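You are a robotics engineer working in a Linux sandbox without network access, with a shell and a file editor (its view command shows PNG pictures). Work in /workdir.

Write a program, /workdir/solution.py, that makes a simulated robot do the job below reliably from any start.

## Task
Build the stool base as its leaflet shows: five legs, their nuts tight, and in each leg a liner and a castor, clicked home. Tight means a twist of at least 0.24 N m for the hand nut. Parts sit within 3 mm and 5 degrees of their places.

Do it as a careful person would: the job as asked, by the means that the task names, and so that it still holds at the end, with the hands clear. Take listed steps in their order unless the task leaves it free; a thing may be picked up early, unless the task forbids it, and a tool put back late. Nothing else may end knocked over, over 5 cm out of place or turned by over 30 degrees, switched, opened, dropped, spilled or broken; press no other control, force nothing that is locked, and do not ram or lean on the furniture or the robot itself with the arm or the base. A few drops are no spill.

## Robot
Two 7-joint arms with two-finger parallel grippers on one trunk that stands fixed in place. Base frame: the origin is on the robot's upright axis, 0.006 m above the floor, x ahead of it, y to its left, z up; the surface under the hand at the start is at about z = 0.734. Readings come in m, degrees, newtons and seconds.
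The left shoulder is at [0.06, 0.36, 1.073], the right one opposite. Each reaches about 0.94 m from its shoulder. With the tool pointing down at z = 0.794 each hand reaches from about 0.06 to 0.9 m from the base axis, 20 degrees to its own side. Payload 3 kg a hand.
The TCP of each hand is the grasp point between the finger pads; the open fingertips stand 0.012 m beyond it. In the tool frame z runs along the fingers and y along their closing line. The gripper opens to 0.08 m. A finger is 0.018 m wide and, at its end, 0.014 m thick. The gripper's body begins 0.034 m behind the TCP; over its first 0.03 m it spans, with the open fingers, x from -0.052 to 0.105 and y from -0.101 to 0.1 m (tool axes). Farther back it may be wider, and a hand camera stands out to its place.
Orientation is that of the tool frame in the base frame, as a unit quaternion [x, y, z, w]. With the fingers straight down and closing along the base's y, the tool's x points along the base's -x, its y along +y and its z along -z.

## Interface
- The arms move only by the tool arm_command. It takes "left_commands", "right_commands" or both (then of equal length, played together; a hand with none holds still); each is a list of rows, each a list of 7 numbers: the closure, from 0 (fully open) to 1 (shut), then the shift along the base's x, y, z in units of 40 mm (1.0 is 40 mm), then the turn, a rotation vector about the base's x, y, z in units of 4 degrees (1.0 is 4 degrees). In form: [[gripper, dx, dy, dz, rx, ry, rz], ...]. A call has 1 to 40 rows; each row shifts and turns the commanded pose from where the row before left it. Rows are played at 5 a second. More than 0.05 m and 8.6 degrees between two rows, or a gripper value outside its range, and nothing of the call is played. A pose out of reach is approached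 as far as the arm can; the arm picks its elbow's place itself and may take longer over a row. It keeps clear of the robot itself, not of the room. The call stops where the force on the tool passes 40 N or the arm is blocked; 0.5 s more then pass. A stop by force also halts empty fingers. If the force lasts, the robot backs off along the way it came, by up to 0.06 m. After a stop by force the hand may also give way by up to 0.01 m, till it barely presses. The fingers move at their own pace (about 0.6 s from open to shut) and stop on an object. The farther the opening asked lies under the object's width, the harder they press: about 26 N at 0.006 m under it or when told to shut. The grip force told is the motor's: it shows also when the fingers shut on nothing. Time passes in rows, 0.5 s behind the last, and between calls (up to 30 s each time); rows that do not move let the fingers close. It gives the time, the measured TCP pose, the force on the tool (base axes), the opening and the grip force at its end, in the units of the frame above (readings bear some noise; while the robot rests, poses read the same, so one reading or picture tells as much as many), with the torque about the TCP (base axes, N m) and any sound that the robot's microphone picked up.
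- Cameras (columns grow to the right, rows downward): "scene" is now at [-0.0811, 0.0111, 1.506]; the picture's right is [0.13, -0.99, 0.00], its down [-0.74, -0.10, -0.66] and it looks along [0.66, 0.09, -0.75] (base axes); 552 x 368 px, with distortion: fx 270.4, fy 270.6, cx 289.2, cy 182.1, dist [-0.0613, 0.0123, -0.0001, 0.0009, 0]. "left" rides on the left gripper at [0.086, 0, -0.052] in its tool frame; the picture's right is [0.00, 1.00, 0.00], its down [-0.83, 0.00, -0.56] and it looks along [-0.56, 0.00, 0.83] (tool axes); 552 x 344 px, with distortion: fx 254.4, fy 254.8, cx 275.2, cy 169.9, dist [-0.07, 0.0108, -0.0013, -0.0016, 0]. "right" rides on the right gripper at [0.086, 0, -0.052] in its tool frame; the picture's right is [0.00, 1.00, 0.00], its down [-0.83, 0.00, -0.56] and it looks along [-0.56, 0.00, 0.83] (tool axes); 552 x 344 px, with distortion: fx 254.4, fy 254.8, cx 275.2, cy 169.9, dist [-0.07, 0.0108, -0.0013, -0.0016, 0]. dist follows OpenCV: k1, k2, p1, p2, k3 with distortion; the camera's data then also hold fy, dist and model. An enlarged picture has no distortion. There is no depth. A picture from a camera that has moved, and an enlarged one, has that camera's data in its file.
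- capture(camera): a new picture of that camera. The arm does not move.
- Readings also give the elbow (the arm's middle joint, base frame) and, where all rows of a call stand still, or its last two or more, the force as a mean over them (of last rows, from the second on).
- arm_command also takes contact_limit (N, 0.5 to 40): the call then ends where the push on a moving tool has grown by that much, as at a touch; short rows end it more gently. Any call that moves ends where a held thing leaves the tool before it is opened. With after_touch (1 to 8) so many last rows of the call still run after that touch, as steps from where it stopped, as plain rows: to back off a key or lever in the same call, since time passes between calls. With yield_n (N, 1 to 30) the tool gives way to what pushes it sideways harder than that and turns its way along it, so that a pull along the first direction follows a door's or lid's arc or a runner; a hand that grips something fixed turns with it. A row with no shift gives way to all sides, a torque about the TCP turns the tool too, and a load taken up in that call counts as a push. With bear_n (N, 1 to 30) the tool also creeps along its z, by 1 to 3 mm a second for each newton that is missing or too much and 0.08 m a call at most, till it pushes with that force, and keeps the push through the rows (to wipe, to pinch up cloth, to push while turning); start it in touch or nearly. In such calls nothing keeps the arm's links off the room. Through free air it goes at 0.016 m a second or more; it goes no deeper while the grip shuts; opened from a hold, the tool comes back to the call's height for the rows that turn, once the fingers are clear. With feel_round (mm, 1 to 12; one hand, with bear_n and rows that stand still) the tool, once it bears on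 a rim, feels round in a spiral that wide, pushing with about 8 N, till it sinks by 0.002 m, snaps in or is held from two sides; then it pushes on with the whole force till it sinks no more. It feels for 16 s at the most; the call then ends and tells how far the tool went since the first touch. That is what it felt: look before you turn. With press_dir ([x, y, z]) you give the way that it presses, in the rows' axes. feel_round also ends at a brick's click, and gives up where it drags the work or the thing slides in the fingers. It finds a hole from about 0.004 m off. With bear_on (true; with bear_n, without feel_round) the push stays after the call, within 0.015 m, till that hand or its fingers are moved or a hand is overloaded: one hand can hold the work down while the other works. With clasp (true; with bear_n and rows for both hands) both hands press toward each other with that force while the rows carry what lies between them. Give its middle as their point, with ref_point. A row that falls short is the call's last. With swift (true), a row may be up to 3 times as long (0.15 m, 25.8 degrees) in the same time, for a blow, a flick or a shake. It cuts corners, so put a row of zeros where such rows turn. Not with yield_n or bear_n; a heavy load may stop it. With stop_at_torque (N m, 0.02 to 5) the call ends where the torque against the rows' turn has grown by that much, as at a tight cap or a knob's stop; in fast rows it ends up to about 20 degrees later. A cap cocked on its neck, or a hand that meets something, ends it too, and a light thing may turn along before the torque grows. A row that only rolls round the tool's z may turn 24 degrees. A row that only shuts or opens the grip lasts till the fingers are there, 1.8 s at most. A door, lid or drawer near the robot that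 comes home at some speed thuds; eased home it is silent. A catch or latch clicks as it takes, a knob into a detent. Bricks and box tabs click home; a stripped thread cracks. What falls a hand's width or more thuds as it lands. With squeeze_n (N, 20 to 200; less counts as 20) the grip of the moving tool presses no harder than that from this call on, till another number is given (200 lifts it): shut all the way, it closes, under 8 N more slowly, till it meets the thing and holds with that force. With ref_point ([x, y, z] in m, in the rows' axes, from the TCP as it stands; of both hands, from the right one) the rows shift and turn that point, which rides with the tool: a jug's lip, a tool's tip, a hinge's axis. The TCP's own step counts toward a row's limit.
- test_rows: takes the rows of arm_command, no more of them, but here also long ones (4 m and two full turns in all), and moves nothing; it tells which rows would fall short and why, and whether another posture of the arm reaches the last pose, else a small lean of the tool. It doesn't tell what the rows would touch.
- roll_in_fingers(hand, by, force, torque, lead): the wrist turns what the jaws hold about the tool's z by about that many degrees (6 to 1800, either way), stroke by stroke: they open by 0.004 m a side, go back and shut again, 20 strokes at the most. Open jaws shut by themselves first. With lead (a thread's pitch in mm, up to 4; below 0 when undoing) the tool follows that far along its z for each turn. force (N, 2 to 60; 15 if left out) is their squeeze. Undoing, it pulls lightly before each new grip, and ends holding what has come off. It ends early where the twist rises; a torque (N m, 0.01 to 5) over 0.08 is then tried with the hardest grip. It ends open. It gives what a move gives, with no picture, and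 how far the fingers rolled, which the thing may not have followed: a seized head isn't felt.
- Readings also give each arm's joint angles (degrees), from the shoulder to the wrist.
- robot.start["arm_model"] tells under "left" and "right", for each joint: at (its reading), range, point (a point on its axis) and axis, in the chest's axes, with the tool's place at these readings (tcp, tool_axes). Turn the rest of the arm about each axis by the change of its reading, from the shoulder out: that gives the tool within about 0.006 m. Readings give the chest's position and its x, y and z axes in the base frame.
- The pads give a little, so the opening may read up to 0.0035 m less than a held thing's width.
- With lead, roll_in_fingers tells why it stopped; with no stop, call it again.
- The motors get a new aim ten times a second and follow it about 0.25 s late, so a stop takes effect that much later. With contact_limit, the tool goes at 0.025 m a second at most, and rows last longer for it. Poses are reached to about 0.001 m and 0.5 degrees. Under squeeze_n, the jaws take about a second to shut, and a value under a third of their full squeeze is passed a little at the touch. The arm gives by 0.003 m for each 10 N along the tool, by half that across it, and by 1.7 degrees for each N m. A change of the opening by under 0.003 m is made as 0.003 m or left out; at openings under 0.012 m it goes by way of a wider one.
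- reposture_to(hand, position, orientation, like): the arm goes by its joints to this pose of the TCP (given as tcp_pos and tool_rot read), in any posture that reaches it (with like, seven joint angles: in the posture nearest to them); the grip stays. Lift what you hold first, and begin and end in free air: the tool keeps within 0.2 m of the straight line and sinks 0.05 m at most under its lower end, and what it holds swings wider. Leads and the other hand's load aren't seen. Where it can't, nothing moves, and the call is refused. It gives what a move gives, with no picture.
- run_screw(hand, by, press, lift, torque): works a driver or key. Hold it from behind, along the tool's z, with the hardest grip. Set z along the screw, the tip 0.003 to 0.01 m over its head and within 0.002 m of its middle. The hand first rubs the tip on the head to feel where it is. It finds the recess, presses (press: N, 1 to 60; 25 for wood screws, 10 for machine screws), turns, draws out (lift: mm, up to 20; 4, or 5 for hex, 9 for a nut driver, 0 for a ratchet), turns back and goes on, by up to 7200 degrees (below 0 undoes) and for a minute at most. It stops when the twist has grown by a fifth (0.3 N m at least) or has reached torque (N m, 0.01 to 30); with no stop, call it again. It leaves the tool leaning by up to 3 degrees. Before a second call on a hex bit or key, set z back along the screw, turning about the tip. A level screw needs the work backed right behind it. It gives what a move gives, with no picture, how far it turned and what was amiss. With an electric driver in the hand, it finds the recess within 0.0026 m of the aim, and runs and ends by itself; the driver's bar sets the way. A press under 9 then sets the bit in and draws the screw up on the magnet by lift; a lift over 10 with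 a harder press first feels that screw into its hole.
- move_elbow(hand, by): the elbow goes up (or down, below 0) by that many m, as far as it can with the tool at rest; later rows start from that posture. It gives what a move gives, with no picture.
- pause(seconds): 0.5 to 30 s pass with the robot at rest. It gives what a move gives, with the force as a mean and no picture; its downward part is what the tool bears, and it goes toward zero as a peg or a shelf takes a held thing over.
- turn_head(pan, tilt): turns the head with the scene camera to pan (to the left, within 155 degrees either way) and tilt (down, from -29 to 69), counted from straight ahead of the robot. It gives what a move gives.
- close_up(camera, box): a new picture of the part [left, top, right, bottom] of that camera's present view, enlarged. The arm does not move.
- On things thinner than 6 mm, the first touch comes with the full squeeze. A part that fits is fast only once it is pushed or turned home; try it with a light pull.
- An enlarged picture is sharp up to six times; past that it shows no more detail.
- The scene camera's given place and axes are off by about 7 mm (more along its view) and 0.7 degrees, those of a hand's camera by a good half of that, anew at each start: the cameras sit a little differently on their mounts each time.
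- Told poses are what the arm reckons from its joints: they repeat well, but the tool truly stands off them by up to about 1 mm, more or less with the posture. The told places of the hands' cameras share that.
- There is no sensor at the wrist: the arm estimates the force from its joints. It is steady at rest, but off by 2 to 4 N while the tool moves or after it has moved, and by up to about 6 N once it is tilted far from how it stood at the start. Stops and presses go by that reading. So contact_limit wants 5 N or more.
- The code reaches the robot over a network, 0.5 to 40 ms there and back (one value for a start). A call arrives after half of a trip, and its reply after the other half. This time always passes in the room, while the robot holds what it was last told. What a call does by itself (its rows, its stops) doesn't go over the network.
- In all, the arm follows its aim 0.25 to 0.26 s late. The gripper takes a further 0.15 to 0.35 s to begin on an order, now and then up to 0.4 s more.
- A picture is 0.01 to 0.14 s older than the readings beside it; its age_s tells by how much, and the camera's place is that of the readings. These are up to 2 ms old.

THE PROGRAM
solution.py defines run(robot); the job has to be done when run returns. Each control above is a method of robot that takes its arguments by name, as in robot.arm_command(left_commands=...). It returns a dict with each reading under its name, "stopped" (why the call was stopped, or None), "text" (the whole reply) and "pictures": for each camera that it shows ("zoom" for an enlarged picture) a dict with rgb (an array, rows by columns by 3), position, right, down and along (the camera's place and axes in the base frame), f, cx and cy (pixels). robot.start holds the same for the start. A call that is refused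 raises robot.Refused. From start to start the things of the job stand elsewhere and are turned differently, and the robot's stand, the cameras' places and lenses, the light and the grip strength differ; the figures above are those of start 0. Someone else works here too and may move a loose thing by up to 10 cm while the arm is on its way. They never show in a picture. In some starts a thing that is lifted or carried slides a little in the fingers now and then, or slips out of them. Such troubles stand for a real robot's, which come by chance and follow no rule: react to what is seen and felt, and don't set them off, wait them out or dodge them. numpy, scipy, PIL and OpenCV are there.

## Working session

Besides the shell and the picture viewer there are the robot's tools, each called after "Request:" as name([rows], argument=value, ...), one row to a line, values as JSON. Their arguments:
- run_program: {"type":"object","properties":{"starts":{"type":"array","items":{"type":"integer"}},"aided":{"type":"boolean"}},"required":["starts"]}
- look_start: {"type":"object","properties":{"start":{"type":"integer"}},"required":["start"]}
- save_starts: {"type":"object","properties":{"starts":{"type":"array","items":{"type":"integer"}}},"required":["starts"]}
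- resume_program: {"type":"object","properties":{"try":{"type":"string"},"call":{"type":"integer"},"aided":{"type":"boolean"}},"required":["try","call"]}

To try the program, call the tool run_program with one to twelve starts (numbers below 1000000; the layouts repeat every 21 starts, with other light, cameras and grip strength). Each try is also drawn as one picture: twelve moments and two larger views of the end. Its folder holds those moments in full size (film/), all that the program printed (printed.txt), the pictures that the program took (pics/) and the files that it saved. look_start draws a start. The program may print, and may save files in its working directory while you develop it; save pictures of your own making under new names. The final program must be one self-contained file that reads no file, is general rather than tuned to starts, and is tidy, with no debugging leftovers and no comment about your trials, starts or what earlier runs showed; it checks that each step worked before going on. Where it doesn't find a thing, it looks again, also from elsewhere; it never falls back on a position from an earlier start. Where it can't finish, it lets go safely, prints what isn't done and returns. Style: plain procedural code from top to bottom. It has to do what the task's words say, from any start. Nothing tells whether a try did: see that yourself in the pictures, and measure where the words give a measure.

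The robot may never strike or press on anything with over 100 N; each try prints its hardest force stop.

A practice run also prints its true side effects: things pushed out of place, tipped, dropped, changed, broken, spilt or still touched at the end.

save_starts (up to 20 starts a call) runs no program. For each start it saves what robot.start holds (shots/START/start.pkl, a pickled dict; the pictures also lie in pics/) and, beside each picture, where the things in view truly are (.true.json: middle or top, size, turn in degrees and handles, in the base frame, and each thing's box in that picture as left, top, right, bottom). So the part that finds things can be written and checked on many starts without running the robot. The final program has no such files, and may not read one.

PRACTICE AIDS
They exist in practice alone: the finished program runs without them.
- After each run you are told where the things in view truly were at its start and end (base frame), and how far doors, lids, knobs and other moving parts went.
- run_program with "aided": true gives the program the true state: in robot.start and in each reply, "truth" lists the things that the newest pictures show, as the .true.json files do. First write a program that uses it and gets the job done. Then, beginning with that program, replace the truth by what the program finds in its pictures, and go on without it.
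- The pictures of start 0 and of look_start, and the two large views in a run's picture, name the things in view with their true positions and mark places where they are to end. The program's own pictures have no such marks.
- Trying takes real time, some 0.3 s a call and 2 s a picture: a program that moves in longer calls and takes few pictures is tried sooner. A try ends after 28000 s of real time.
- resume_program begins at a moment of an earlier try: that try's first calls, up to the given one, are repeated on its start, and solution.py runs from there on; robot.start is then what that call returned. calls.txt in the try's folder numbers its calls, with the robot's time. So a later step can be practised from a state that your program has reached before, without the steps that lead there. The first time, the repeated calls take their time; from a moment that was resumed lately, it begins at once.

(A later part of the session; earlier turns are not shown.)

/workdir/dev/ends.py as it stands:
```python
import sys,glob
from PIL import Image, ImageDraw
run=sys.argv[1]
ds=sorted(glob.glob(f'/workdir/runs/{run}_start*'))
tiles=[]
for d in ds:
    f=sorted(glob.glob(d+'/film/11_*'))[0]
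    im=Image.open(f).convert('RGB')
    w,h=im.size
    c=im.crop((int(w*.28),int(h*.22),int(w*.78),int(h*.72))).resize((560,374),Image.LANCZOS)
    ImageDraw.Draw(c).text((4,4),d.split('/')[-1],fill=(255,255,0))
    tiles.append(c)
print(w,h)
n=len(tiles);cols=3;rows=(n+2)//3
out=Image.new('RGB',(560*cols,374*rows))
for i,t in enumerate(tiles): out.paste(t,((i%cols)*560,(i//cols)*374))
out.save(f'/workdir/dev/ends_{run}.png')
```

View /workdir/dev/ends_059.png

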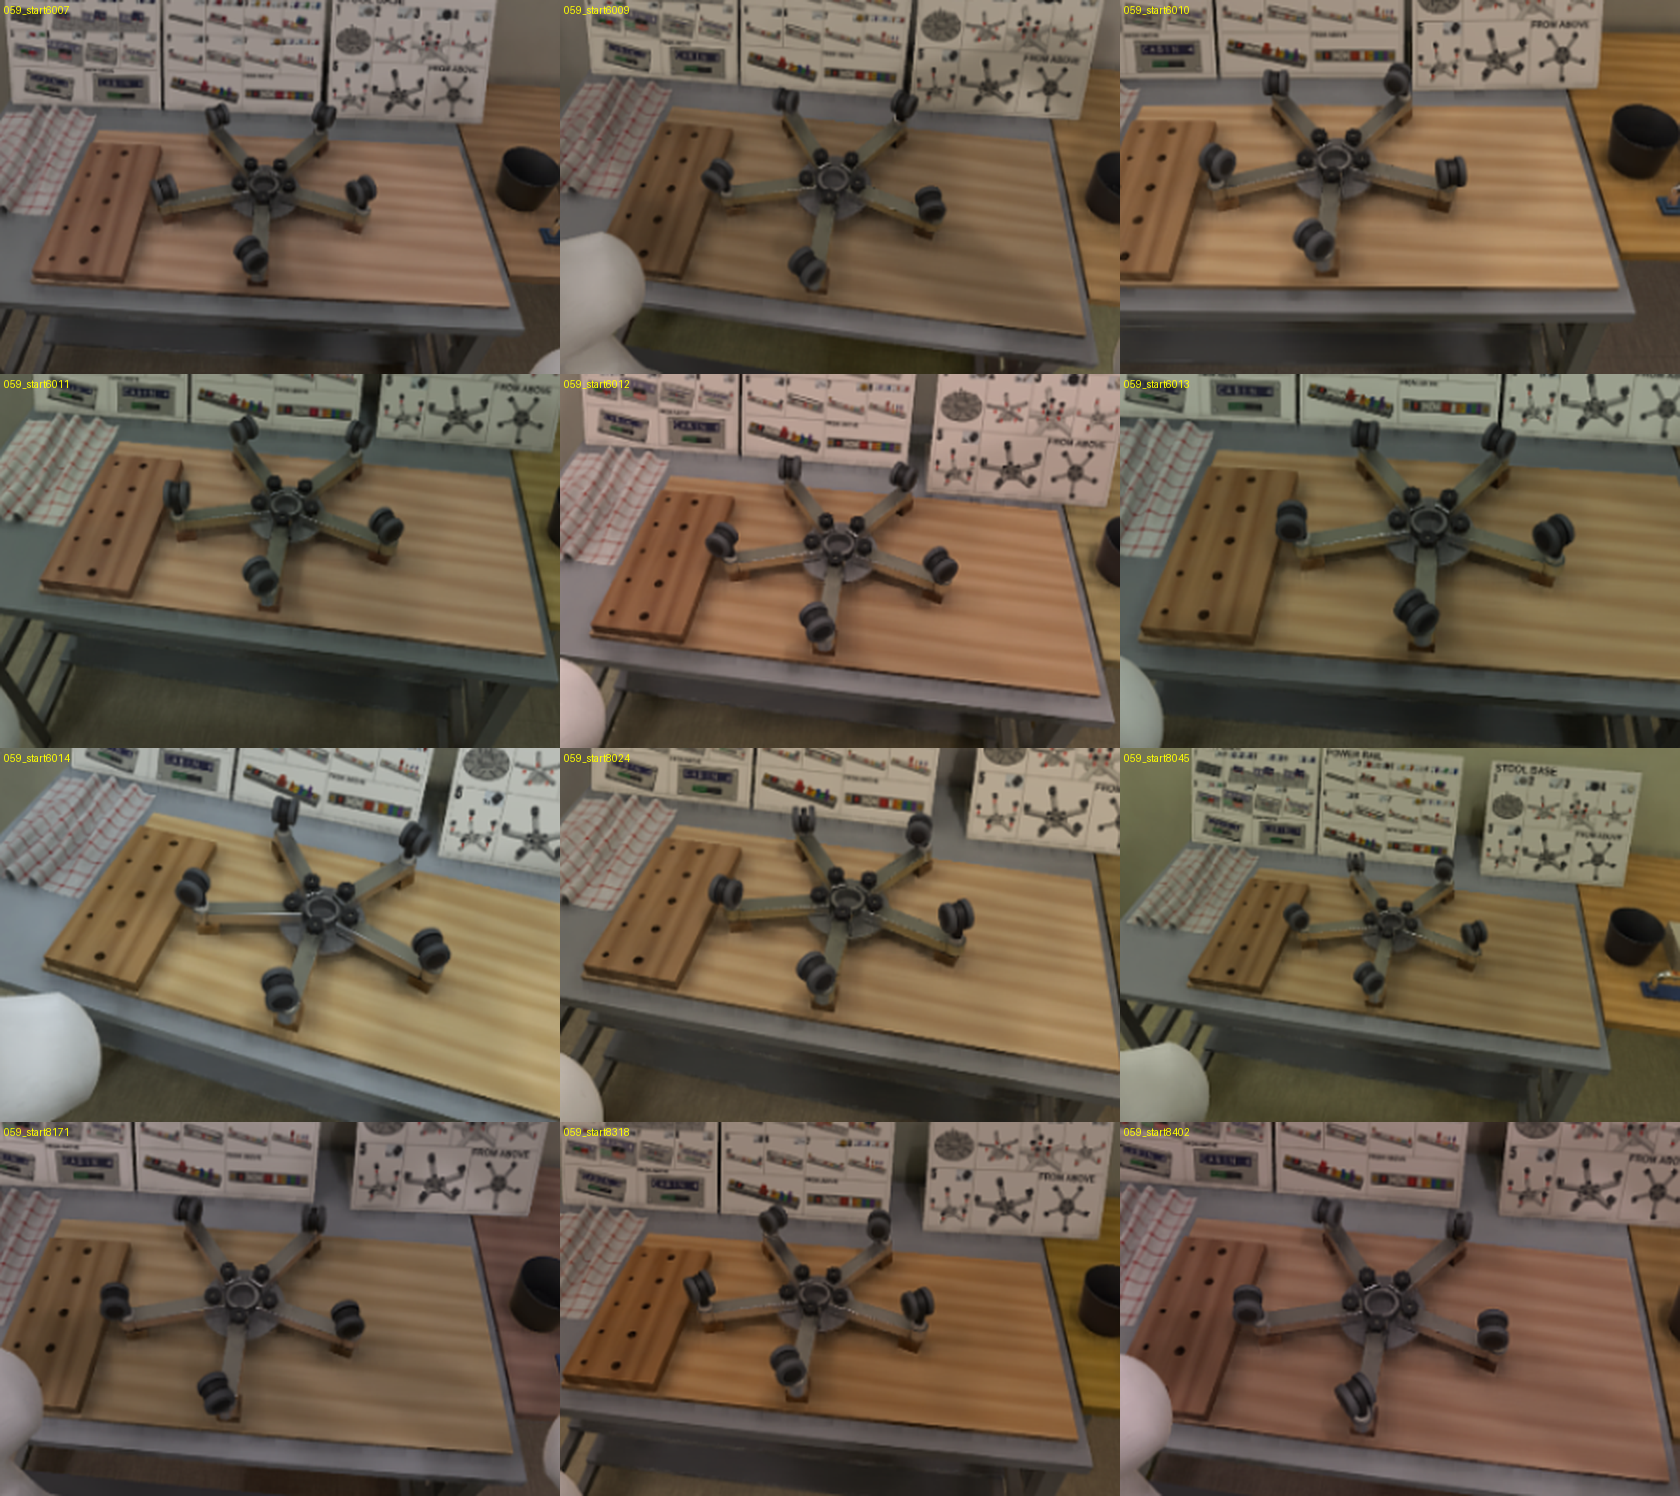

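Request:
run_program(starts=[6015,6016,6017,6018,6020,6021,6022,6023,6024,6025,6026,6027])

```text
start 6015: the program ran to its end; ended at 2223 s after 1777 calls; force stops 0; side effects: none; picture: runs/060_start6015/film.png
truly, at the start (base frame, m): stool leg middle [0.423, -0.321, 0.772], turned -92.0 degrees; socket liner middle [0.451, 0.377, 0.78], turned -92.0 degrees; stool leg middle [0.492, -0.324, 0.772], turned -92.0 degrees; socket liner middle [0.527, 0.374, 0.78], turned -92.0 degrees; stool leg middle [0.561, -0.393, 0.772], turned -98.0 degrees; socket liner middle [0.603, 0.37, 0.78], turned -92.0 degrees; stool leg middle [0.689, -0.203, 0.772], turned 87.0 degrees; socket liner middle [0.679, 0.367, 0.78], turned -92.0 degrees; stool leg middle [0.804, -0.222, 0.772], turned 114.0 degrees; socket liner middle [0.755, 0.364, 0.78], turned -92.0 degrees; hand nut middle [0.449, 0.318, 0.793], turned -92.0 degrees; new castor middle [0.444, 0.504, 0.777], turned 91.0 degrees; hand nut middle [0.524, 0.315, 0.793], turned -92.0 degrees; new castor middle [0.435, 0.162, 0.783], turned 86.0 degrees; hand nut middle [0.6, 0.312, 0.793], turned -92.0 degrees; new castor middle [0.519, 0.218, 0.783], turned -27.0 degrees
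truly, at the end (base frame, m): stool leg middle [0.507, 0.038, 0.796], turned 177.0 degrees; socket liner middle [0.427, 0.042, 0.805], turned 174.0 degrees; stool leg middle [0.594, -0.093, 0.796], turned -111.0 degrees; socket liner middle [0.584, 0.238, 0.804], turned -37.0 degrees; stool leg middle [0.606, 0.161, 0.796], turned 106.0 degrees; socket liner middle [0.821, 0.151, 0.804], turned 24.0 degrees; stool leg middle [0.747, -0.052, 0.796], turned -38.0 degrees; socket liner middle [0.809, -0.102, 0.804], turned -3.0 degrees; stool leg middle [0.754, 0.106, 0.796], turned 34.0 degrees; socket liner middle [0.564, -0.168, 0.804], turned -39.0 degrees; hand nut middle [0.587, 0.034, 0.815], turned -164.0 degrees; new castor middle [0.421, 0.054, 0.834], turned 29.0 degrees; hand nut middle [0.628, 0.085, 0.815], turned 154.0 degrees; new castor middle [0.823, -0.102, 0.834], turned -91.0 degrees; hand nut middle [0.685, -0.003, 0.815], turned -20.0 degrees; new castor middle [0.551, -0.168, 0.834], turned 91.0 degrees
nut 4: the fingers did not get the nut
The stool base is built.

start 6016: the program ran to its end; ended at 2481 s after 1980 calls; force stops 0; side effects: none; picture: runs/060_start6016/film.png
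truly, at the start (base frame, m): stool leg middle [0.517, -0.338, 0.77], turned -84.0 degrees; socket liner middle [0.45, 0.358, 0.778], turned -84.0 degrees; stool leg middle [0.587, -0.331, 0.77], turned -84.0 degrees; socket liner middle [0.525, 0.365, 0.778], turned -84.0 degrees; stool leg middle [0.657, -0.324, 0.77], turned -84.0 degrees; socket liner middle [0.601, 0.372, 0.778], turned -84.0 degrees; stool leg middle [0.728, -0.224, 0.77], turned -82.0 degrees; socket liner middle [0.676, 0.38, 0.778], turned -84.0 degrees; stool leg middle [0.8, -0.225, 0.77], turned -79.0 degrees; socket liner middle [0.752, 0.387, 0.778], turned -84.0 degrees; hand nut middle [0.455, 0.299, 0.791], turned -84.0 degrees; new castor middle [0.517, 0.17, 0.781], turned -128.0 degrees; hand nut middle [0.531, 0.306, 0.791], turned -84.0 degrees; new castor middle [0.449, 0.493, 0.769], turned 8.0 degrees; hand nut middle [0.607, 0.314, 0.791], turned -84.0 degrees; new castor middle [0.618, 0.238, 0.794], turned 95.0 degrees
truly, at the end (base frame, m): stool leg middle [0.787, 0.132, 0.794], turned 41.0 degrees; socket liner middle [0.869, -0.069, 0.803], turned 171.0 degrees; stool leg middle [0.633, 0.166, 0.794], turned 113.0 degrees; socket liner middle [0.636, -0.166, 0.802], turned -122.0 degrees; stool leg middle [0.801, -0.027, 0.794], turned -31.0 degrees; socket liner middle [0.601, 0.24, 0.802], turned -126.0 degrees; stool leg middle [0.656, -0.088, 0.794], turned -104.0 degrees; socket liner middle [0.847, 0.185, 0.802], turned -133.0 degrees; stool leg middle [0.553, 0.029, 0.794], turned -175.0 degrees; socket liner middle [0.472, 0.022, 0.803], turned 13.0 degrees; hand nut middle [0.631, 0.037, 0.813], turned -102.0 degrees; new castor middle [0.835, 0.185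, 0.832], turned 90.0 degrees; hand nut middle [0.664, 0.093, 0.813], turned -140.0 degrees; new castor middle [0.463, 0.031, 0.832], turned 44.0 degrees; hand nut middle [0.733, 0.014, 0.813], turned -58.0 degrees; new castor middle [0.876, -0.058, 0.832], turned -31.0 degrees
castor 2: the fingers did not get the castor
The stool base is built.

start 6017: the program ran to its end; ended at 2170 s after 1741 calls; force stops 0; side effects: none; picture: runs/060_start6017/film.png
truly, at the start (base frame, m): stool leg middle [0.464, -0.162, 0.757], turned -85.0 degrees; socket liner middle [0.406, 0.534, 0.765], turned -85.0 degrees; stool leg middle [0.534, -0.157, 0.757], turned -85.0 degrees; socket liner middle [0.482, 0.54, 0.765], turned -85.0 degrees; stool leg middle [0.6, -0.179, 0.757], turned 97.0 degrees; socket liner middle [0.557, 0.546, 0.765], turned -85.0 degrees; stool leg middle [0.673, -0.145, 0.757], turned -85.0 degrees; socket liner middle [0.633, 0.553, 0.765], turned -85.0 degrees; stool leg middle [0.8, -0.086, 0.757], turned -64.0 degrees; socket liner middle [0.709, 0.559, 0.765], turned -85.0 degrees; hand nut middle [0.411, 0.475, 0.777], turned -85.0 degrees; new castor middle [0.415, 0.598, 0.786], turned -85.0 degrees; hand nut middle [0.487, 0.481, 0.777], turned -85.0 degrees; new castor middle [0.457, 0.293, 0.767], turned 20.0 degrees; hand nut middle [0.562, 0.488, 0.777], turned -85.0 degrees; new castor middle [0.611, 0.676, 0.756], turned 118.0 degrees
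truly, at the end (base frame, m): stool leg middle [0.504, 0.203, 0.781], turned -175.0 degrees; socket liner middle [0.424, 0.197, 0.789], turned -85.0 degrees; stool leg middle [0.753, 0.146, 0.781], turned -31.0 degrees; socket liner middle [0.588, 0.006, 0.789], turned -35.0 degrees; stool leg middle [0.586, 0.339, 0.781], turned 112.0 degrees; socket liner middle [0.799, 0.355, 0.789], turned -96.0 degrees; stool leg middle [0.739, 0.302, 0.781], turned 41.0 degrees; socket liner middle [0.822, 0.105, 0.789], turned -175.0 degrees; stool leg middle [0.607, 0.084, 0.781], turned -104.0 degrees; socket liner middle [0.556, 0.413, 0.789], turned -62.0 degrees; hand nut middle [0.583, 0.21, 0.799], turned 153.0 degrees; new castor middle [0.81, 0.109, 0.818], turned 75.0 degrees; hand nut middle [0.625, 0.161, 0.799], turned -10.0 degrees; new castor middle [0.415, 0.206, 0.818], turned 45.0 degrees; hand nut middle [0.679, 0.25, 0.799], turned -33.0 degrees; new castor middle [0.813, 0.355, 0.818], turned -89.0 degrees
leg 2: the leg could not be set in place
The stool base is built.

start 6018: the program ran to its end; ended at 2199 s after 1750 calls; force stops 2, the hardest at 40 N; side effects: none; picture: runs/060_start6018/film.png
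truly, at the start (base frame, m): stool leg middle [0.493, -0.223, 0.772], turned -84.0 degrees; socket liner middle [0.421, 0.472, 0.78], turned -84.0 degrees; stool leg middle [0.563, -0.216, 0.772], turned -84.0 degrees; socket liner middle [0.497, 0.479, 0.78], turned -84.0 degrees; stool leg middle [0.632, -0.209, 0.772], turned -84.0 degrees; socket liner middle [0.572, 0.487, 0.78], turned -84.0 degrees; stool leg middle [0.704, -0.193, 0.772], turned 106.0 degrees; socket liner middle [0.648, 0.495, 0.78], turned -84.0 degrees; stool leg middle [0.848, -0.124, 0.772], turned -118.0 degrees; socket liner middle [0.723, 0.503, 0.78], turned -84.0 degrees; hand nut middle [0.427, 0.413, 0.793], turned -84.0 degrees; new castor middle [0.438, 0.636, 0.771], turned 176.0 degrees; hand nut middle [0.503, 0.421, 0.793], turned -84.0 degrees; new castor middle [0.542, 0.575, 0.795], turned -164.0 degrees; hand nut middle [0.578, 0.429, 0.793], turned -84.0 degrees; new castor middle [0.587, 0.283, 0.783], turned 144.0 degrees
truly, at the end (base frame, m): stool leg middle [0.759, 0.247, 0.796], turned 42.0 degrees; socket liner middle [0.446, 0.134, 0.804], turned 169.0 degrees; stool leg middle [0.776, 0.09, 0.796], turned -30.0 degrees; socket liner middle [0.574, 0.354, 0.804], turned 22.0 degrees; stool leg middle [0.606, 0.281, 0.796], turned 113.0 degrees; socket liner middle [0.82, 0.3, 0.804], turned 170.0 degrees; stool leg middle [0.631, 0.026, 0.796], turned -102.0 degrees; socket liner middle [0.845, 0.049, 0.804], turned 111.0 degrees; stool leg middle [0.526, 0.144, 0.796], turned -173.0 degrees; socket liner middle [0.614, -0.052, 0.804], turned -142.0 degrees; hand nut middle [0.605, 0.153, 0.815], turned -81.0 degrees; new castor middle [0.574, 0.368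, 0.834], turned 0.0 degrees; hand nut middle [0.647, 0.104, 0.815], turned 155.0 degrees; new castor middle [0.858, 0.046, 0.834], turned -104.0 degrees; hand nut middle [0.701, 0.194, 0.815], turned -77.0 degrees; new castor middle [0.436, 0.144, 0.834], turned 44.0 degrees
castor 2: the castor has slipped out of the fingers
The stool base is built.

start 6020: the program ran to its end; ended at 2463 s after 2068 calls; force stops 0; side effects: none; picture: runs/060_start6020/film.png
truly, at the start (base frame, m): stool leg middle [0.443, -0.324, 0.762], turned -94.0 degrees; socket liner middle [0.491, 0.373, 0.77], turned -94.0 degrees; stool leg middle [0.492, -0.183, 0.762], turned -11.0 degrees; socket liner middle [0.567, 0.368, 0.77], turned -94.0 degrees; stool leg middle [0.559, -0.363, 0.762], turned -106.0 degrees; socket liner middle [0.643, 0.363, 0.77], turned -94.0 degrees; stool leg middle [0.82, -0.35, 0.762], turned -78.0 degrees; socket liner middle [0.718, 0.358, 0.77], turned -94.0 degrees; stool leg middle [0.695, -0.255, 0.762], turned -119.0 degrees; socket liner middle [0.794, 0.352, 0.77], turned -94.0 degrees; hand nut middle [0.487, 0.314, 0.783], turned -94.0 degrees; new castor middle [0.51, 0.435, 0.792], turned -94.0 degrees; hand nut middle [0.563, 0.309, 0.783], turned -94.0 degrees; new castor middle [0.461, 0.215, 0.773], turned -162.0 degrees; hand nut middle [0.639, 0.304, 0.783], turned -94.0 degrees; new castor middle [0.579, 0.497, 0.761], turned -35.0 degrees
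truly, at the end (base frame, m): stool leg middle [0.639, 0.153, 0.786], turned 104.0 degrees; socket liner middle [0.838, -0.116, 0.794], turned 140.0 degrees; stool leg middle [0.776, -0.064, 0.786], turned -40.0 degrees; socket liner middle [0.62, 0.23, 0.794], turned -112.0 degrees; stool leg middle [0.621, -0.102, 0.786], turned -113.0 degrees; socket liner middle [0.854, 0.136, 0.794], turned 64.0 degrees; stool leg middle [0.786, 0.093, 0.786], turned 32.0 degrees; socket liner middle [0.59, -0.176, 0.794], turned 71.0 degrees; stool leg middle [0.537, 0.033, 0.786], turned 176.0 degrees; socket liner middle [0.457, 0.039, 0.794], turned -88.0 degrees; hand nut middle [0.617, 0.026, 0.805], turned -134.0 degrees; new castor middle [0.838, -0.103, 0.824], turned -1.0 degrees; hand nut middle [0.719, 0.052, 0.805], turned 178.0 degrees; new castor middle [0.6, -0.167, 0.824], turned -45.0 degrees; hand nut middle [0.714, -0.013, 0.805], turned -41.0 degrees; new castor middle [0.616, 0.243, 0.824], turned 16.0 degrees
leg 5: the hand met something on its way down
leg 2: the leg could not be set in place
The stool base is built.

start 6021: the program ran to its end; ended at 2286 s after 1831 calls; force stops 0; side effects: none; picture: runs/060_start6021/film.png
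truly, at the start (base frame, m): stool leg middle [0.546, -0.331, 0.772], turned -84.0 degrees; socket liner middle [0.478, 0.364, 0.78], turned -84.0 degrees; stool leg middle [0.616, -0.325, 0.772], turned -84.0 degrees; socket liner middle [0.553, 0.371, 0.78], turned -84.0 degrees; stool leg middle [0.686, -0.318, 0.772], turned -84.0 degrees; socket liner middle [0.629, 0.379, 0.78], turned -84.0 degrees; stool leg middle [0.755, -0.311, 0.772], turned -84.0 degrees; socket liner middle [0.704, 0.386, 0.78], turned -84.0 degrees; stool leg middle [0.898, -0.201, 0.772], turned -12.0 degrees; socket liner middle [0.78, 0.394, 0.78], turned -84.0 degrees; hand nut middle [0.483, 0.305, 0.793], turned -84.0 degrees; new castor middle [0.547, 0.072, 0.784], turned 161.0 degrees; hand nut middle [0.559, 0.312, 0.793], turned -84.0 degrees; new castor middle [0.499, 0.141, 0.783], turned 125.0 degrees; hand nut middle [0.635, 0.32, 0.793], turned -84.0 degrees; new castor middle [0.482, 0.497, 0.774], turned 84.0 degrees
truly, at the end (base frame, m): stool leg middle [0.83, -0.02, 0.796], turned -31.0 degrees; socket liner middle [0.899, -0.062, 0.804], turned 172.0 degrees; stool leg middle [0.815, 0.137, 0.796], turned 41.0 degrees; socket liner middle [0.628, 0.245, 0.804], turned -21.0 degrees; stool leg middle [0.66, 0.171, 0.796], turned 114.0 degrees; socket liner middle [0.875, 0.19, 0.804], turned 52.0 degrees; stool leg middle [0.685, -0.083, 0.796], turned -102.0 degrees; socket liner middle [0.668, -0.162, 0.804], turned 8.0 degrees; stool leg middle [0.581, 0.033, 0.796], turned -173.0 degrees; socket liner middle [0.502, 0.024, 0.804], turned -116.0 degrees; hand nut middle [0.66, 0.043, 0.815], turned -53.0 degrees; new castor middle [0.637, 0.254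, 0.834], turned -44.0 degrees; hand nut middle [0.762, 0.02, 0.815], turned 65.0 degrees; new castor middle [0.908, -0.071, 0.834], turned -136.0 degrees; hand nut middle [0.756, 0.085, 0.815], turned 105.0 degrees; new castor middle [0.679, -0.156, 0.834], turned -60.0 degrees
leg 2: the leg has slipped out of the fingers
The stool base is built.

start 6022: the program ran to its end; ended at 2103 s after 1658 calls; force stops 0; side effects: none; picture: runs/060_start6022/film.png
truly, at the start (base frame, m): stool leg middle [0.431, -0.309, 0.76], turned -92.0 degrees; socket liner middle [0.45, 0.389, 0.768], turned -92.0 degrees; stool leg middle [0.501, -0.311, 0.76], turned -92.0 degrees; socket liner middle [0.526, 0.387, 0.768], turned -92.0 degrees; stool leg middle [0.571, -0.313, 0.76], turned -92.0 degrees; socket liner middle [0.602, 0.385, 0.768], turned -92.0 degrees; stool leg middle [0.653, -0.213, 0.76], turned 83.0 degrees; socket liner middle [0.678, 0.383, 0.768], turned -92.0 degrees; stool leg middle [0.744, -0.202, 0.76], turned 78.0 degrees; socket liner middle [0.754, 0.381, 0.768], turned -92.0 degrees; hand nut middle [0.448, 0.33, 0.78], turned -92.0 degrees; new castor middle [0.579, 0.186, 0.77], turned 118.0 degrees; hand nut middle [0.524, 0.328, 0.78], turned -92.0 degrees; new castor middle [0.434, 0.61, 0.774], turned -92.0 degrees; hand nut middle [0.6, 0.326, 0.78], turned -92.0 degrees; new castor middle [0.618, 0.448, 0.789], turned -92.0 degrees
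truly, at the end (base frame, m): stool leg middle [0.511, 0.052, 0.784], turned 178.0 degrees; socket liner middle [0.43, 0.054, 0.792], turned 159.0 degrees; stool leg middle [0.756, 0.123, 0.784], turned 35.0 degrees; socket liner middle [0.822, 0.169, 0.792], turned 92.0 degrees; stool leg middle [0.6, -0.079, 0.784], turned -110.0 degrees; socket liner middle [0.572, -0.155, 0.792], turned 149.0 degrees; stool leg middle [0.751, -0.036, 0.784], turned -38.0 degrees; socket liner middle [0.815, -0.085, 0.792], turned 149.0 degrees; stool leg middle [0.608, 0.177, 0.784], turned 106.0 degrees; socket liner middle [0.587, 0.255, 0.792], turned -117.0 degrees; hand nut middle [0.59, 0.049, 0.802], turned -62.0 degrees; new castor middle [0.586, 0.268, 0.821], turned 0.0 degrees; hand nut middle [0.63, 0.1, 0.802], turned 80.0 degrees; new castor middle [0.44, 0.046, 0.821], turned -134.0 degrees; hand nut middle [0.689, 0.014, 0.802], turned 173.0 degrees; new castor middle [0.803, -0.079, 0.821], turned 60.0 degrees
The stool base is built.

start 6023: the program ran to its end; ended at 2321 s after 1793 calls; force stops 0; side effects: none; picture: runs/060_start6023/film.png
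truly, at the start (base frame, m): stool leg middle [0.463, -0.122, 0.768], turned 77.0 degrees; socket liner middle [0.552, 0.424, 0.778], turned -95.0 degrees; stool leg middle [0.569, -0.199, 0.77], turned -100.0 degrees; socket liner middle [0.628, 0.418, 0.778], turned -95.0 degrees; stool leg middle [0.637, -0.284, 0.77], turned -95.0 degrees; socket liner middle [0.703, 0.412, 0.778], turned -95.0 degrees; stool leg middle [0.706, -0.289, 0.77], turned -95.0 degrees; socket liner middle [0.779, 0.406, 0.778], turned -95.0 degrees; stool leg middle [0.863, -0.302, 0.77], turned 168.0 degrees; socket liner middle [0.855, 0.4, 0.778], turned -95.0 degrees; hand nut middle [0.547, 0.365, 0.791], turned -95.0 degrees; new castor middle [0.576, 0.294, 0.781], turned 165.0 degrees; hand nut middle [0.623, 0.359, 0.791], turned -95.0 degrees; new castor middle [0.676, 0.497, 0.796], turned -163.0 degrees; hand nut middle [0.699, 0.353, 0.791], turned -95.0 degrees; new castor middle [0.536, 0.169, 0.781], turned 173.0 degrees
truly, at the end (base frame, m): stool leg middle [0.699, 0.203, 0.794], turned 103.0 degrees; socket liner middle [0.891, -0.07, 0.802], turned -98.0 degrees; stool leg middle [0.831, -0.017, 0.794], turned -41.0 degrees; socket liner middle [0.914, 0.183, 0.803], turned 159.0 degrees; stool leg middle [0.845, 0.141, 0.794], turned 31.0 degrees; socket liner middle [0.68, 0.281, 0.802], turned 80.0 degrees; stool leg middle [0.595, 0.082, 0.794], turned 176.0 degrees; socket liner middle [0.646, -0.127, 0.802], turned -139.0 degrees; stool leg middle [0.677, -0.052, 0.794], turned -112.0 degrees; socket liner middle [0.515, 0.088, 0.802], turned 71.0 degrees; hand nut middle [0.716, 0.125, 0.813], turned -43.0 degrees; new castor middle [0.656,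 -0.117, 0.832], turned -45.0 degrees; hand nut middle [0.776, 0.101, 0.813], turned 165.0 degrees; new castor middle [0.9, -0.06, 0.832], turned -44.0 degrees; hand nut middle [0.771, 0.036, 0.813], turned -147.0 degrees; new castor middle [0.668, 0.281, 0.832], turned 93.0 degrees
leg 1: the leg has slipped out of the fingers
castor 4: the castor could not be set in place
The stool base is built.

start 6024: the program ran to its end; ended at 2300 s after 1797 calls; force stops 0; side effects: none; picture: runs/060_start6024/film.png
truly, at the start (base frame, m): stool leg middle [0.359, -0.279, 0.774], turned -85.0 degrees; socket liner middle [0.302, 0.417, 0.782], turned -85.0 degrees; stool leg middle [0.428, -0.274, 0.774], turned -85.0 degrees; socket liner middle [0.378, 0.423, 0.782], turned -85.0 degrees; stool leg middle [0.498, -0.268, 0.774], turned -85.0 degrees; socket liner middle [0.453, 0.429, 0.782], turned -85.0 degrees; stool leg middle [0.567, -0.143, 0.774], turned 80.0 degrees; socket liner middle [0.529, 0.435, 0.782], turned -85.0 degrees; stool leg middle [0.75, -0.13, 0.774], turned -75.0 degrees; socket liner middle [0.605, 0.442, 0.782], turned -85.0 degrees; hand nut middle [0.307, 0.358, 0.794], turned -85.0 degrees; new castor middle [0.438, 0.597, 0.768], turned 67.0 degrees; hand nut middle [0.382, 0.364, 0.794], turned -85.0 degrees; new castor middle [0.335, 0.304, 0.784], turned 134.0 degrees; hand nut middle [0.458, 0.37, 0.794], turned -85.0 degrees; new castor middle [0.463, 0.493, 0.803], turned -85.0 degrees
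truly, at the end (base frame, m): stool leg middle [0.399, 0.087, 0.798], turned -176.0 degrees; socket liner middle [0.319, 0.081, 0.806], turned -156.0 degrees; stool leg middle [0.503, -0.033, 0.798], turned -103.0 degrees; stool leg middle [0.482, 0.222, 0.798], turned 112.0 degrees; stool leg middle [0.635, 0.184, 0.798], turned 40.0 degrees; socket liner middle [0.697, 0.236, 0.806], turned -69.0 degrees; stool leg middle [0.648, 0.026, 0.798], turned -32.0 degrees; socket liner middle [0.717, -0.016, 0.806], turned 6.0 degrees; hand nut middle [0.479, 0.093, 0.816], turned 143.0 degrees; new castor middle [0.693, 0.223, 0.836], turned 164.0 degrees; hand nut middle [0.521, 0.044, 0.816], turned -176.0 degrees; new castor middle [0.449, 0.309, 0.836], turned 15.0 degrees; hand nut middle [0.512, 0.148, 0.816], turned -125.0 degrees; new castor middle [0.705, -0.01, 0.836], turned 61.0 degrees; hand nut middle [0.575, 0.133, 0.816], turned 173.0 degrees; new castor middle [0.328, 0.09, 0.836], turned -45.0 degrees
leg 5: the leg is not where it was
The stool base is built.

start 6025: the program ran to its end; ended at 2260 s after 1864 calls; force stops 0; side effects: none; picture: runs/060_start6025/film.png
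truly, at the start (base frame, m): stool leg middle [0.437, -0.214, 0.756], turned -92.0 degrees; socket liner middle [0.46, 0.484, 0.764], turned -92.0 degrees; stool leg middle [0.507, -0.216, 0.756], turned -92.0 degrees; socket liner middle [0.536, 0.482, 0.764], turned -92.0 degrees; stool leg middle [0.577, -0.218, 0.756], turned -92.0 degrees; socket liner middle [0.612, 0.479, 0.764], turned -92.0 degrees; stool leg middle [0.647, -0.221, 0.756], turned -92.0 degrees; socket liner middle [0.688, 0.477, 0.764], turned -92.0 degrees; stool leg middle [0.809, -0.175, 0.756], turned 3.0 degrees; socket liner middle [0.764, 0.474, 0.764], turned -92.0 degrees; hand nut middle [0.458, 0.425, 0.776], turned -92.0 degrees; new castor middle [0.456, 0.63, 0.754], turned -57.0 degrees; hand nut middle [0.534, 0.423, 0.776], turned -92.0 degrees; new castor middle [0.495, 0.221, 0.766], turned -177.0 degrees; hand nut middle [0.61, 0.42, 0.776], turned -92.0 degrees; new castor middle [0.461, 0.358, 0.766], turned -41.0 degrees
truly, at the end (base frame, m): stool leg middle [0.618, 0.271, 0.78], turned 105.0 degrees; socket liner middle [0.44, 0.147, 0.788], turned -142.0 degrees; stool leg middle [0.76, 0.057, 0.78], turned -38.0 degrees; socket liner middle [0.597, 0.348, 0.788], turned 53.0 degrees; stool leg middle [0.766, 0.215, 0.78], turned 34.0 degrees; socket liner middle [0.823, 0.008, 0.788], turned -53.0 degrees; stool leg middle [0.607, 0.014, 0.78], turned -110.0 degrees; socket liner middle [0.832, 0.26, 0.788], turned -84.0 degrees; stool leg middle [0.52, 0.145, 0.78], turned 178.0 degrees; socket liner middle [0.579, -0.062, 0.788], turned 173.0 degrees; hand nut middle [0.599, 0.143, 0.798], turned -107.0 degrees; new castor middle [0.826, -0.005,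 0.818], turned -165.0 degrees; hand nut middle [0.639, 0.194, 0.798], turned 78.0 degrees; new castor middle [0.606, 0.358, 0.818], turned -45.0 degrees; hand nut middle [0.699, 0.171, 0.798], turned 167.0 degrees; new castor middle [0.589, -0.052, 0.818], turned -46.0 degrees
leg 3: the leg is not where it was
The stool base is built.

start 6026: the program ran to its end; ended at 1990 s after 1651 calls; force stops 0; side effects: none; picture: runs/060_start6026/film.png
truly, at the start (base frame, m): stool leg middle [0.381, -0.262, 0.768], turned 107.0 degrees; socket liner middle [0.326, 0.414, 0.776], turned -84.0 degrees; stool leg middle [0.478, -0.197, 0.768], turned -83.0 degrees; socket liner middle [0.402, 0.422, 0.776], turned -84.0 degrees; stool leg middle [0.538, -0.266, 0.768], turned -84.0 degrees; socket liner middle [0.477, 0.43, 0.776], turned -84.0 degrees; stool leg middle [0.608, -0.259, 0.768], turned -84.0 degrees; socket liner middle [0.553, 0.437, 0.776], turned -84.0 degrees; stool leg middle [0.761, -0.134, 0.768], turned 163.0 degrees; socket liner middle [0.628, 0.445, 0.776], turned -84.0 degrees; hand nut middle [0.332, 0.355, 0.788], turned -84.0 degrees; new castor middle [0.377, 0.223, 0.778], turned 91.0 degrees; hand nut middle [0.408, 0.363, 0.788], turned -84.0 degrees; new castor middle [0.429, 0.254, 0.778], turned -76.0 degrees; hand nut middle [0.483, 0.371, 0.788], turned -84.0 degrees; new castor middle [0.485, 0.494, 0.797], turned -84.0 degrees
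truly, at the end (base frame, m): stool leg middle [0.432, 0.085, 0.792], turned -174.0 degrees; socket liner middle [0.352, 0.077, 0.8], turned -99.0 degrees; stool leg middle [0.666, 0.189, 0.792], turned 41.0 degrees; stool leg middle [0.511, 0.223, 0.792], turned 113.0 degrees; stool leg middle [0.681, 0.033, 0.792], turned -30.0 degrees; socket liner middle [0.727, 0.242, 0.8], turned -41.0 degrees; stool leg middle [0.537, -0.032, 0.792], turned -102.0 degrees; socket liner middle [0.751, -0.007, 0.8], turned -125.0 degrees; hand nut middle [0.51, 0.094, 0.81], turned -82.0 degrees; new castor middle [0.361, 0.085, 0.83], turned -45.0 degrees; hand nut middle [0.554, 0.046, 0.81], turned -118.0 degrees; new castor middle [0.526, -0.121, 0.83], turned -149.0 degrees; hand nut middle [0.543, 0.15, 0.81], turned -63.0 degrees; new castor middle [0.74, 0.241, 0.83], turned -91.0 degrees; hand nut middle [0.606, 0.136, 0.81], turned 161.0 degrees; new castor middle [0.764, -0.007, 0.83], turned -88.0 degrees
The stool base is built.

start 6027: the program ran to its end; ended at 2144 s after 1712 calls; force stops 0; side effects: none; picture: runs/060_start6027/film.png
truly, at the start (base frame, m): stool leg middle [0.446, -0.246, 0.761], turned -98.0 degrees; socket liner middle [0.495, 0.451, 0.769], turned -94.0 degrees; stool leg middle [0.51, -0.251, 0.761], turned -94.0 degrees; socket liner middle [0.57, 0.445, 0.769], turned -94.0 degrees; stool leg middle [0.58, -0.256, 0.761], turned -94.0 degrees; socket liner middle [0.646, 0.439, 0.769], turned -94.0 degrees; stool leg middle [0.65, -0.262, 0.761], turned -94.0 degrees; socket liner middle [0.722, 0.433, 0.769], turned -94.0 degrees; stool leg middle [0.819, -0.264, 0.761], turned -30.0 degrees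; socket liner middle [0.798, 0.427, 0.769], turned -94.0 degrees; hand nut middle [0.49, 0.392, 0.782], turned -94.0 degrees; new castor middle [0.514, 0.513, 0.791], turned -94.0 degrees; hand nut middle [0.566, 0.386, 0.782], turned -94.0 degrees; new castor middle [0.463, 0.295, 0.772], turned 98.0 degrees; hand nut middle [0.642, 0.38, 0.782], turned -94.0 degrees; new castor middle [0.624, 0.587, 0.76], turned 174.0 degrees
truly, at the end (base frame, m): stool leg middle [0.62, -0.025, 0.785], turned -113.0 degrees; socket liner middle [0.458, 0.117, 0.793], turned 65.0 degrees; stool leg middle [0.787, 0.168, 0.785], turned 31.0 degrees; socket liner middle [0.855, 0.21, 0.794], turned 113.0 degrees; stool leg middle [0.774, 0.011, 0.785], turned -41.0 degrees; socket liner middle [0.834, -0.042, 0.794], turned 144.0 degrees; stool leg middle [0.539, 0.109, 0.785], turned 175.0 degrees; socket liner middle [0.625, 0.308, 0.794], turned -81.0 degrees; stool leg middle [0.642, 0.23, 0.785], turned 102.0 degrees; socket liner middle [0.588, -0.099, 0.793], turned -103.0 degrees; hand nut middle [0.618, 0.103, 0.804], turned 137.0 degrees; new castor middle [0.824, -0.035, 0.823], turned 59.0 degrees; hand nut middle [0.719, 0.127, 0.804], turned 150.0 degrees; new castor middle [0.843, 0.207, 0.823], turned 104.0 degrees; hand nut middle [0.714, 0.063, 0.804], turned -68.0 degrees; new castor middle [0.618, 0.319, 0.823], turned 31.0 degrees
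The stool base is built.
```

```bash
cd /workdir; python3 dev/ends.py 060; cat runs/059_*/printed.txt runs/060_*/printed.txt | sed -E 's/^[a-z]+ [0-9]: //; s/(leg|nut|liner|castor)/X/' | sort | uniq -c; grep -l slipped runs/059_*/printed.txt runs/060_*/printed.txt | wc -l; md5sum solution.py runs/060_start6027/solution.py; sed -n 1,30p solution.py; grep -nE "#" solution.py | grep -v -- '-----' | cut -c1-170
```

```text
640 400
     24 The stool base is built.
      1 something is in the way
      5 the X could not be set in place
     10 the X has slipped out of the fingers
      4 the X is not where it was
      3 the fingers did not get the X
      2 the hand met something on its way down
9
b83710680b686008e60e51ecd8870346  solution.py
b83710680b686008e60e51ecd8870346  runs/060_start6027/solution.py
"""Builds the stool base: five legs, then five hand nuts, five liners and five castors.

The hub and the parts are found by fitting their shapes to the edges in the pictures. For each
seat the program looks over the table, plans a grasp that suits both the part and the seat (by way
of a free spot where no single grasp does), measures the part in the hand, and feels it home.

Poses are 4 x 4 matrices in the base frame, lengths are in m and angles in degrees.
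"""
from collections import Counter
from functools import lru_cache
from itertools import islice, product

import cv2
import numpy as np
from numpy.linalg import inv, norm
from scipy.spatial.transform import Rotation

HANDS = ("left", "right")
STEPS = ("leg", "nut", "liner", "castor")
UP = np.array([0.0, 0.0, 1.0])

READINGS = {}       # the robot's latest readings
SOUNDS = Counter()  # the clicks of castors going home and the pops of castors coming out
ARMS = {}           # for each hand: its kinematics, its commanded pose and what it holds
CAMERAS = {}        # for each camera: its lens, its mount and the error of that mount
THINGS = []         # all that lies on the table: kind, pose and, once fitted, the number of its seat
FAILED = []         # tool poses at which something went wrong; later plans shun them
SWEEPS = []         # the views taken in search of missing parts; later ones come from other sides
DECOYS = []         # the supposed parts that a close look did not bear out

22:READINGS = {}       # the robot's latest readings
23:SOUNDS = Counter()  # the clicks of castors going home and the pops of castors coming out
24:ARMS = {}           # for each hand: its kinematics, its commanded pose and what it holds
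25:CAMERAS = {}        # for each camera: its lens, its mount and the error of that mount
26:THINGS = []         # all that lies on the table: kind, pose and, once fitted, the number of its seat
27:FAILED = []         # tool poses at which something went wrong; later plans shun them
28:SWEEPS = []         # the views taken in search of missing parts; later ones come from other sides
29:DECOYS = []         # the supposed parts that a close look did not bear out
193:# The jig's and the hub's origins lie on the hub's axis in the board's top, x away from the robot.
197:# For the parts: the nose is the point that enters first, and it is home so deep below the seat's mouth.
198:# Higher than rim over its home it may still catch on an edge, and is pressed with no more than its touch (N).
199:# Rest is the origin's usual height over what it lies on, shade the range of its brightness against
200:# its surroundings, and least the score that a fit of it has to reach.
332:    if kind == "leg" and eye[2] > 0.7 * abs(eye[1]):  # seen from above, its sides mirror the board and hardly show
1157:# Ways to come at a grip: turned about the tool's x (the closing fingers set the part right),
1158:# with a gap at each finger, with a clearance for the hand's body, at a cost.
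1162:# The poses in which a part may be let go on a flat top.
1615:    if depth and goals[0, 2, 2] < 0.98:  # a leaning liner only has to enter
1845:ORDER = (2, 3, 4, 1, 0)   # the far seats first, so that nothing has to be reached over
```

View /workdir/dev/ends_060.png

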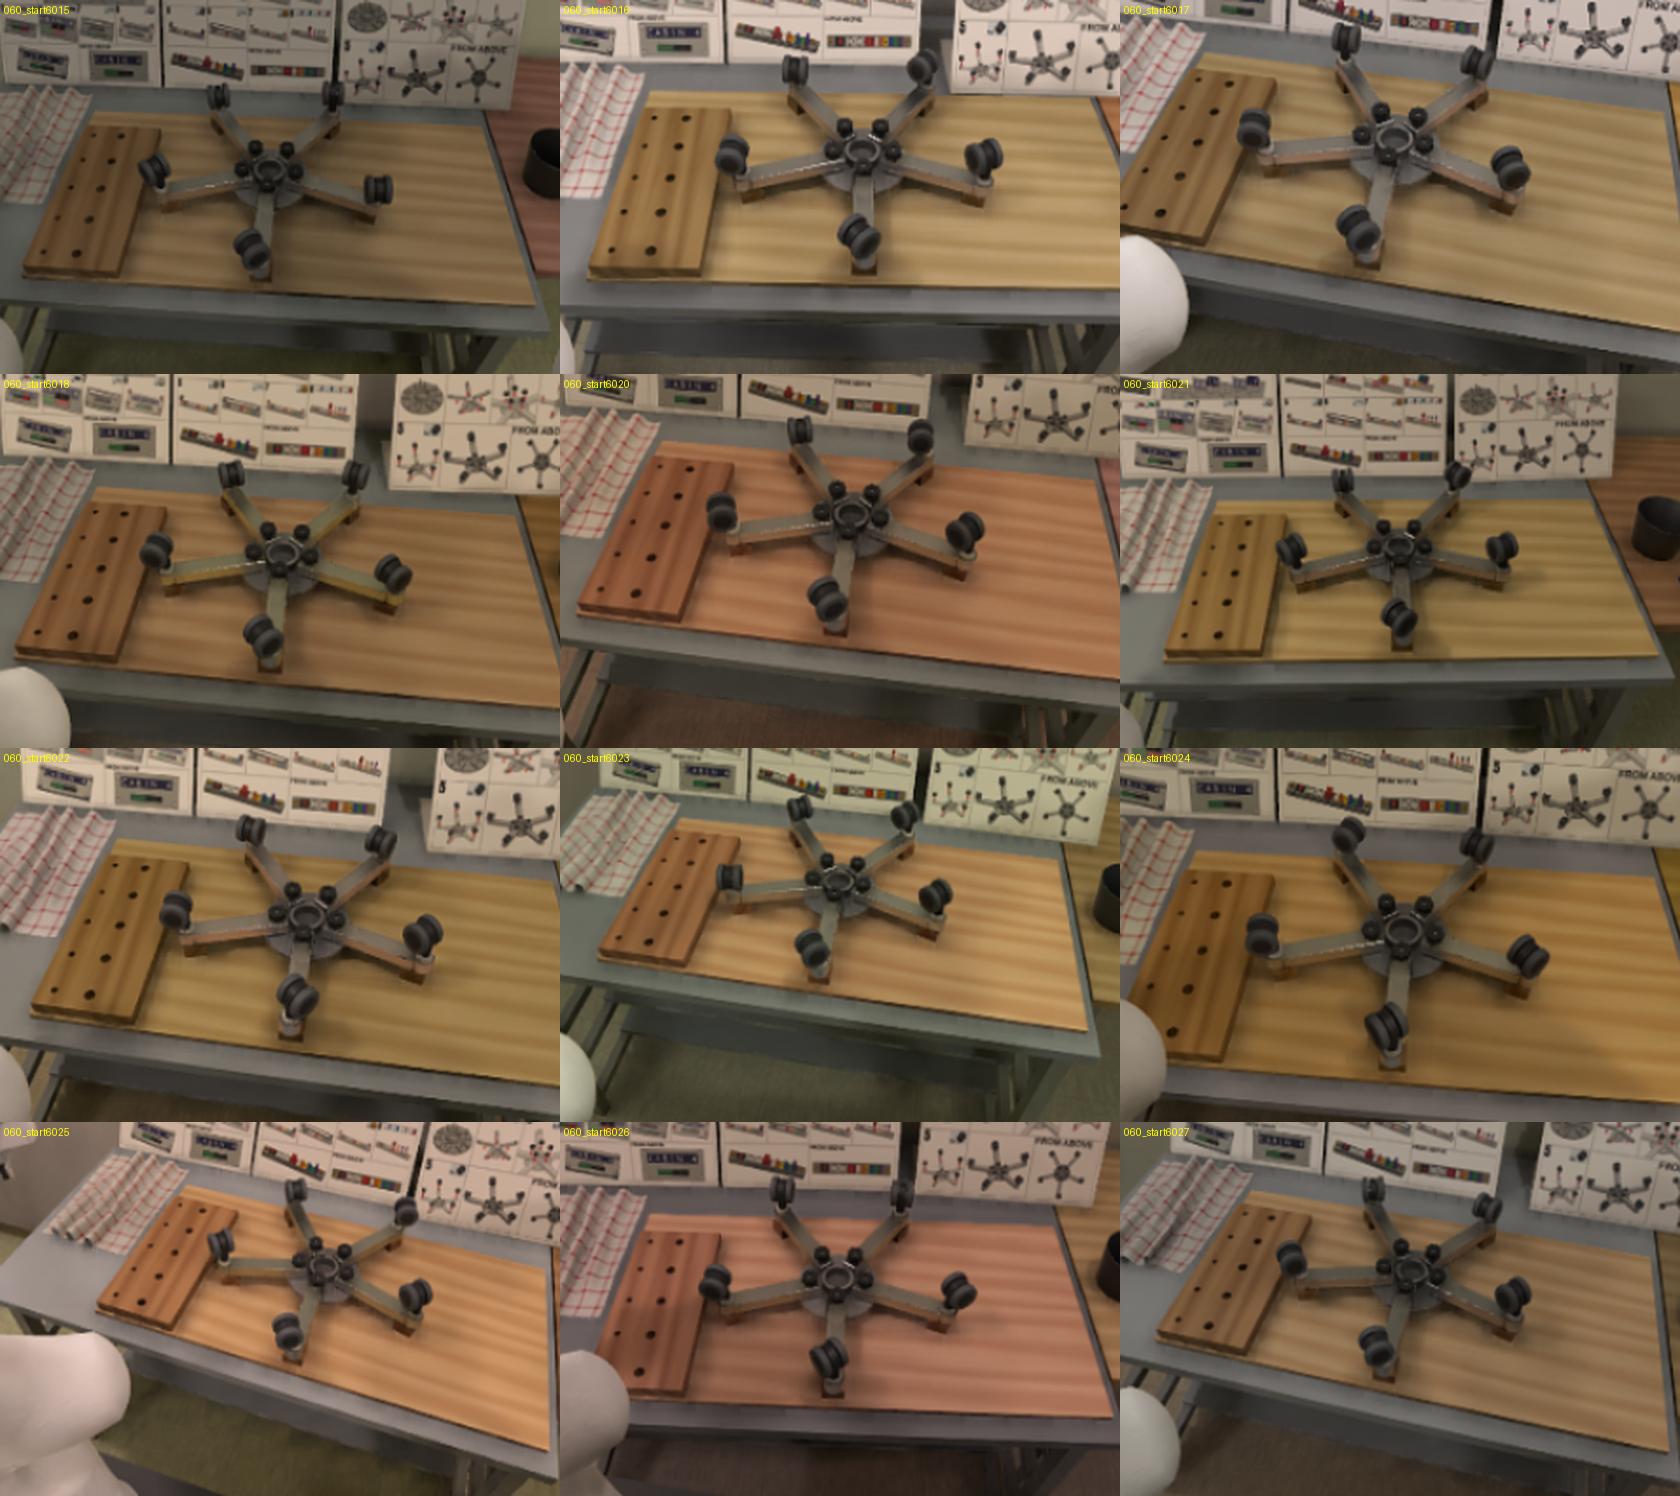

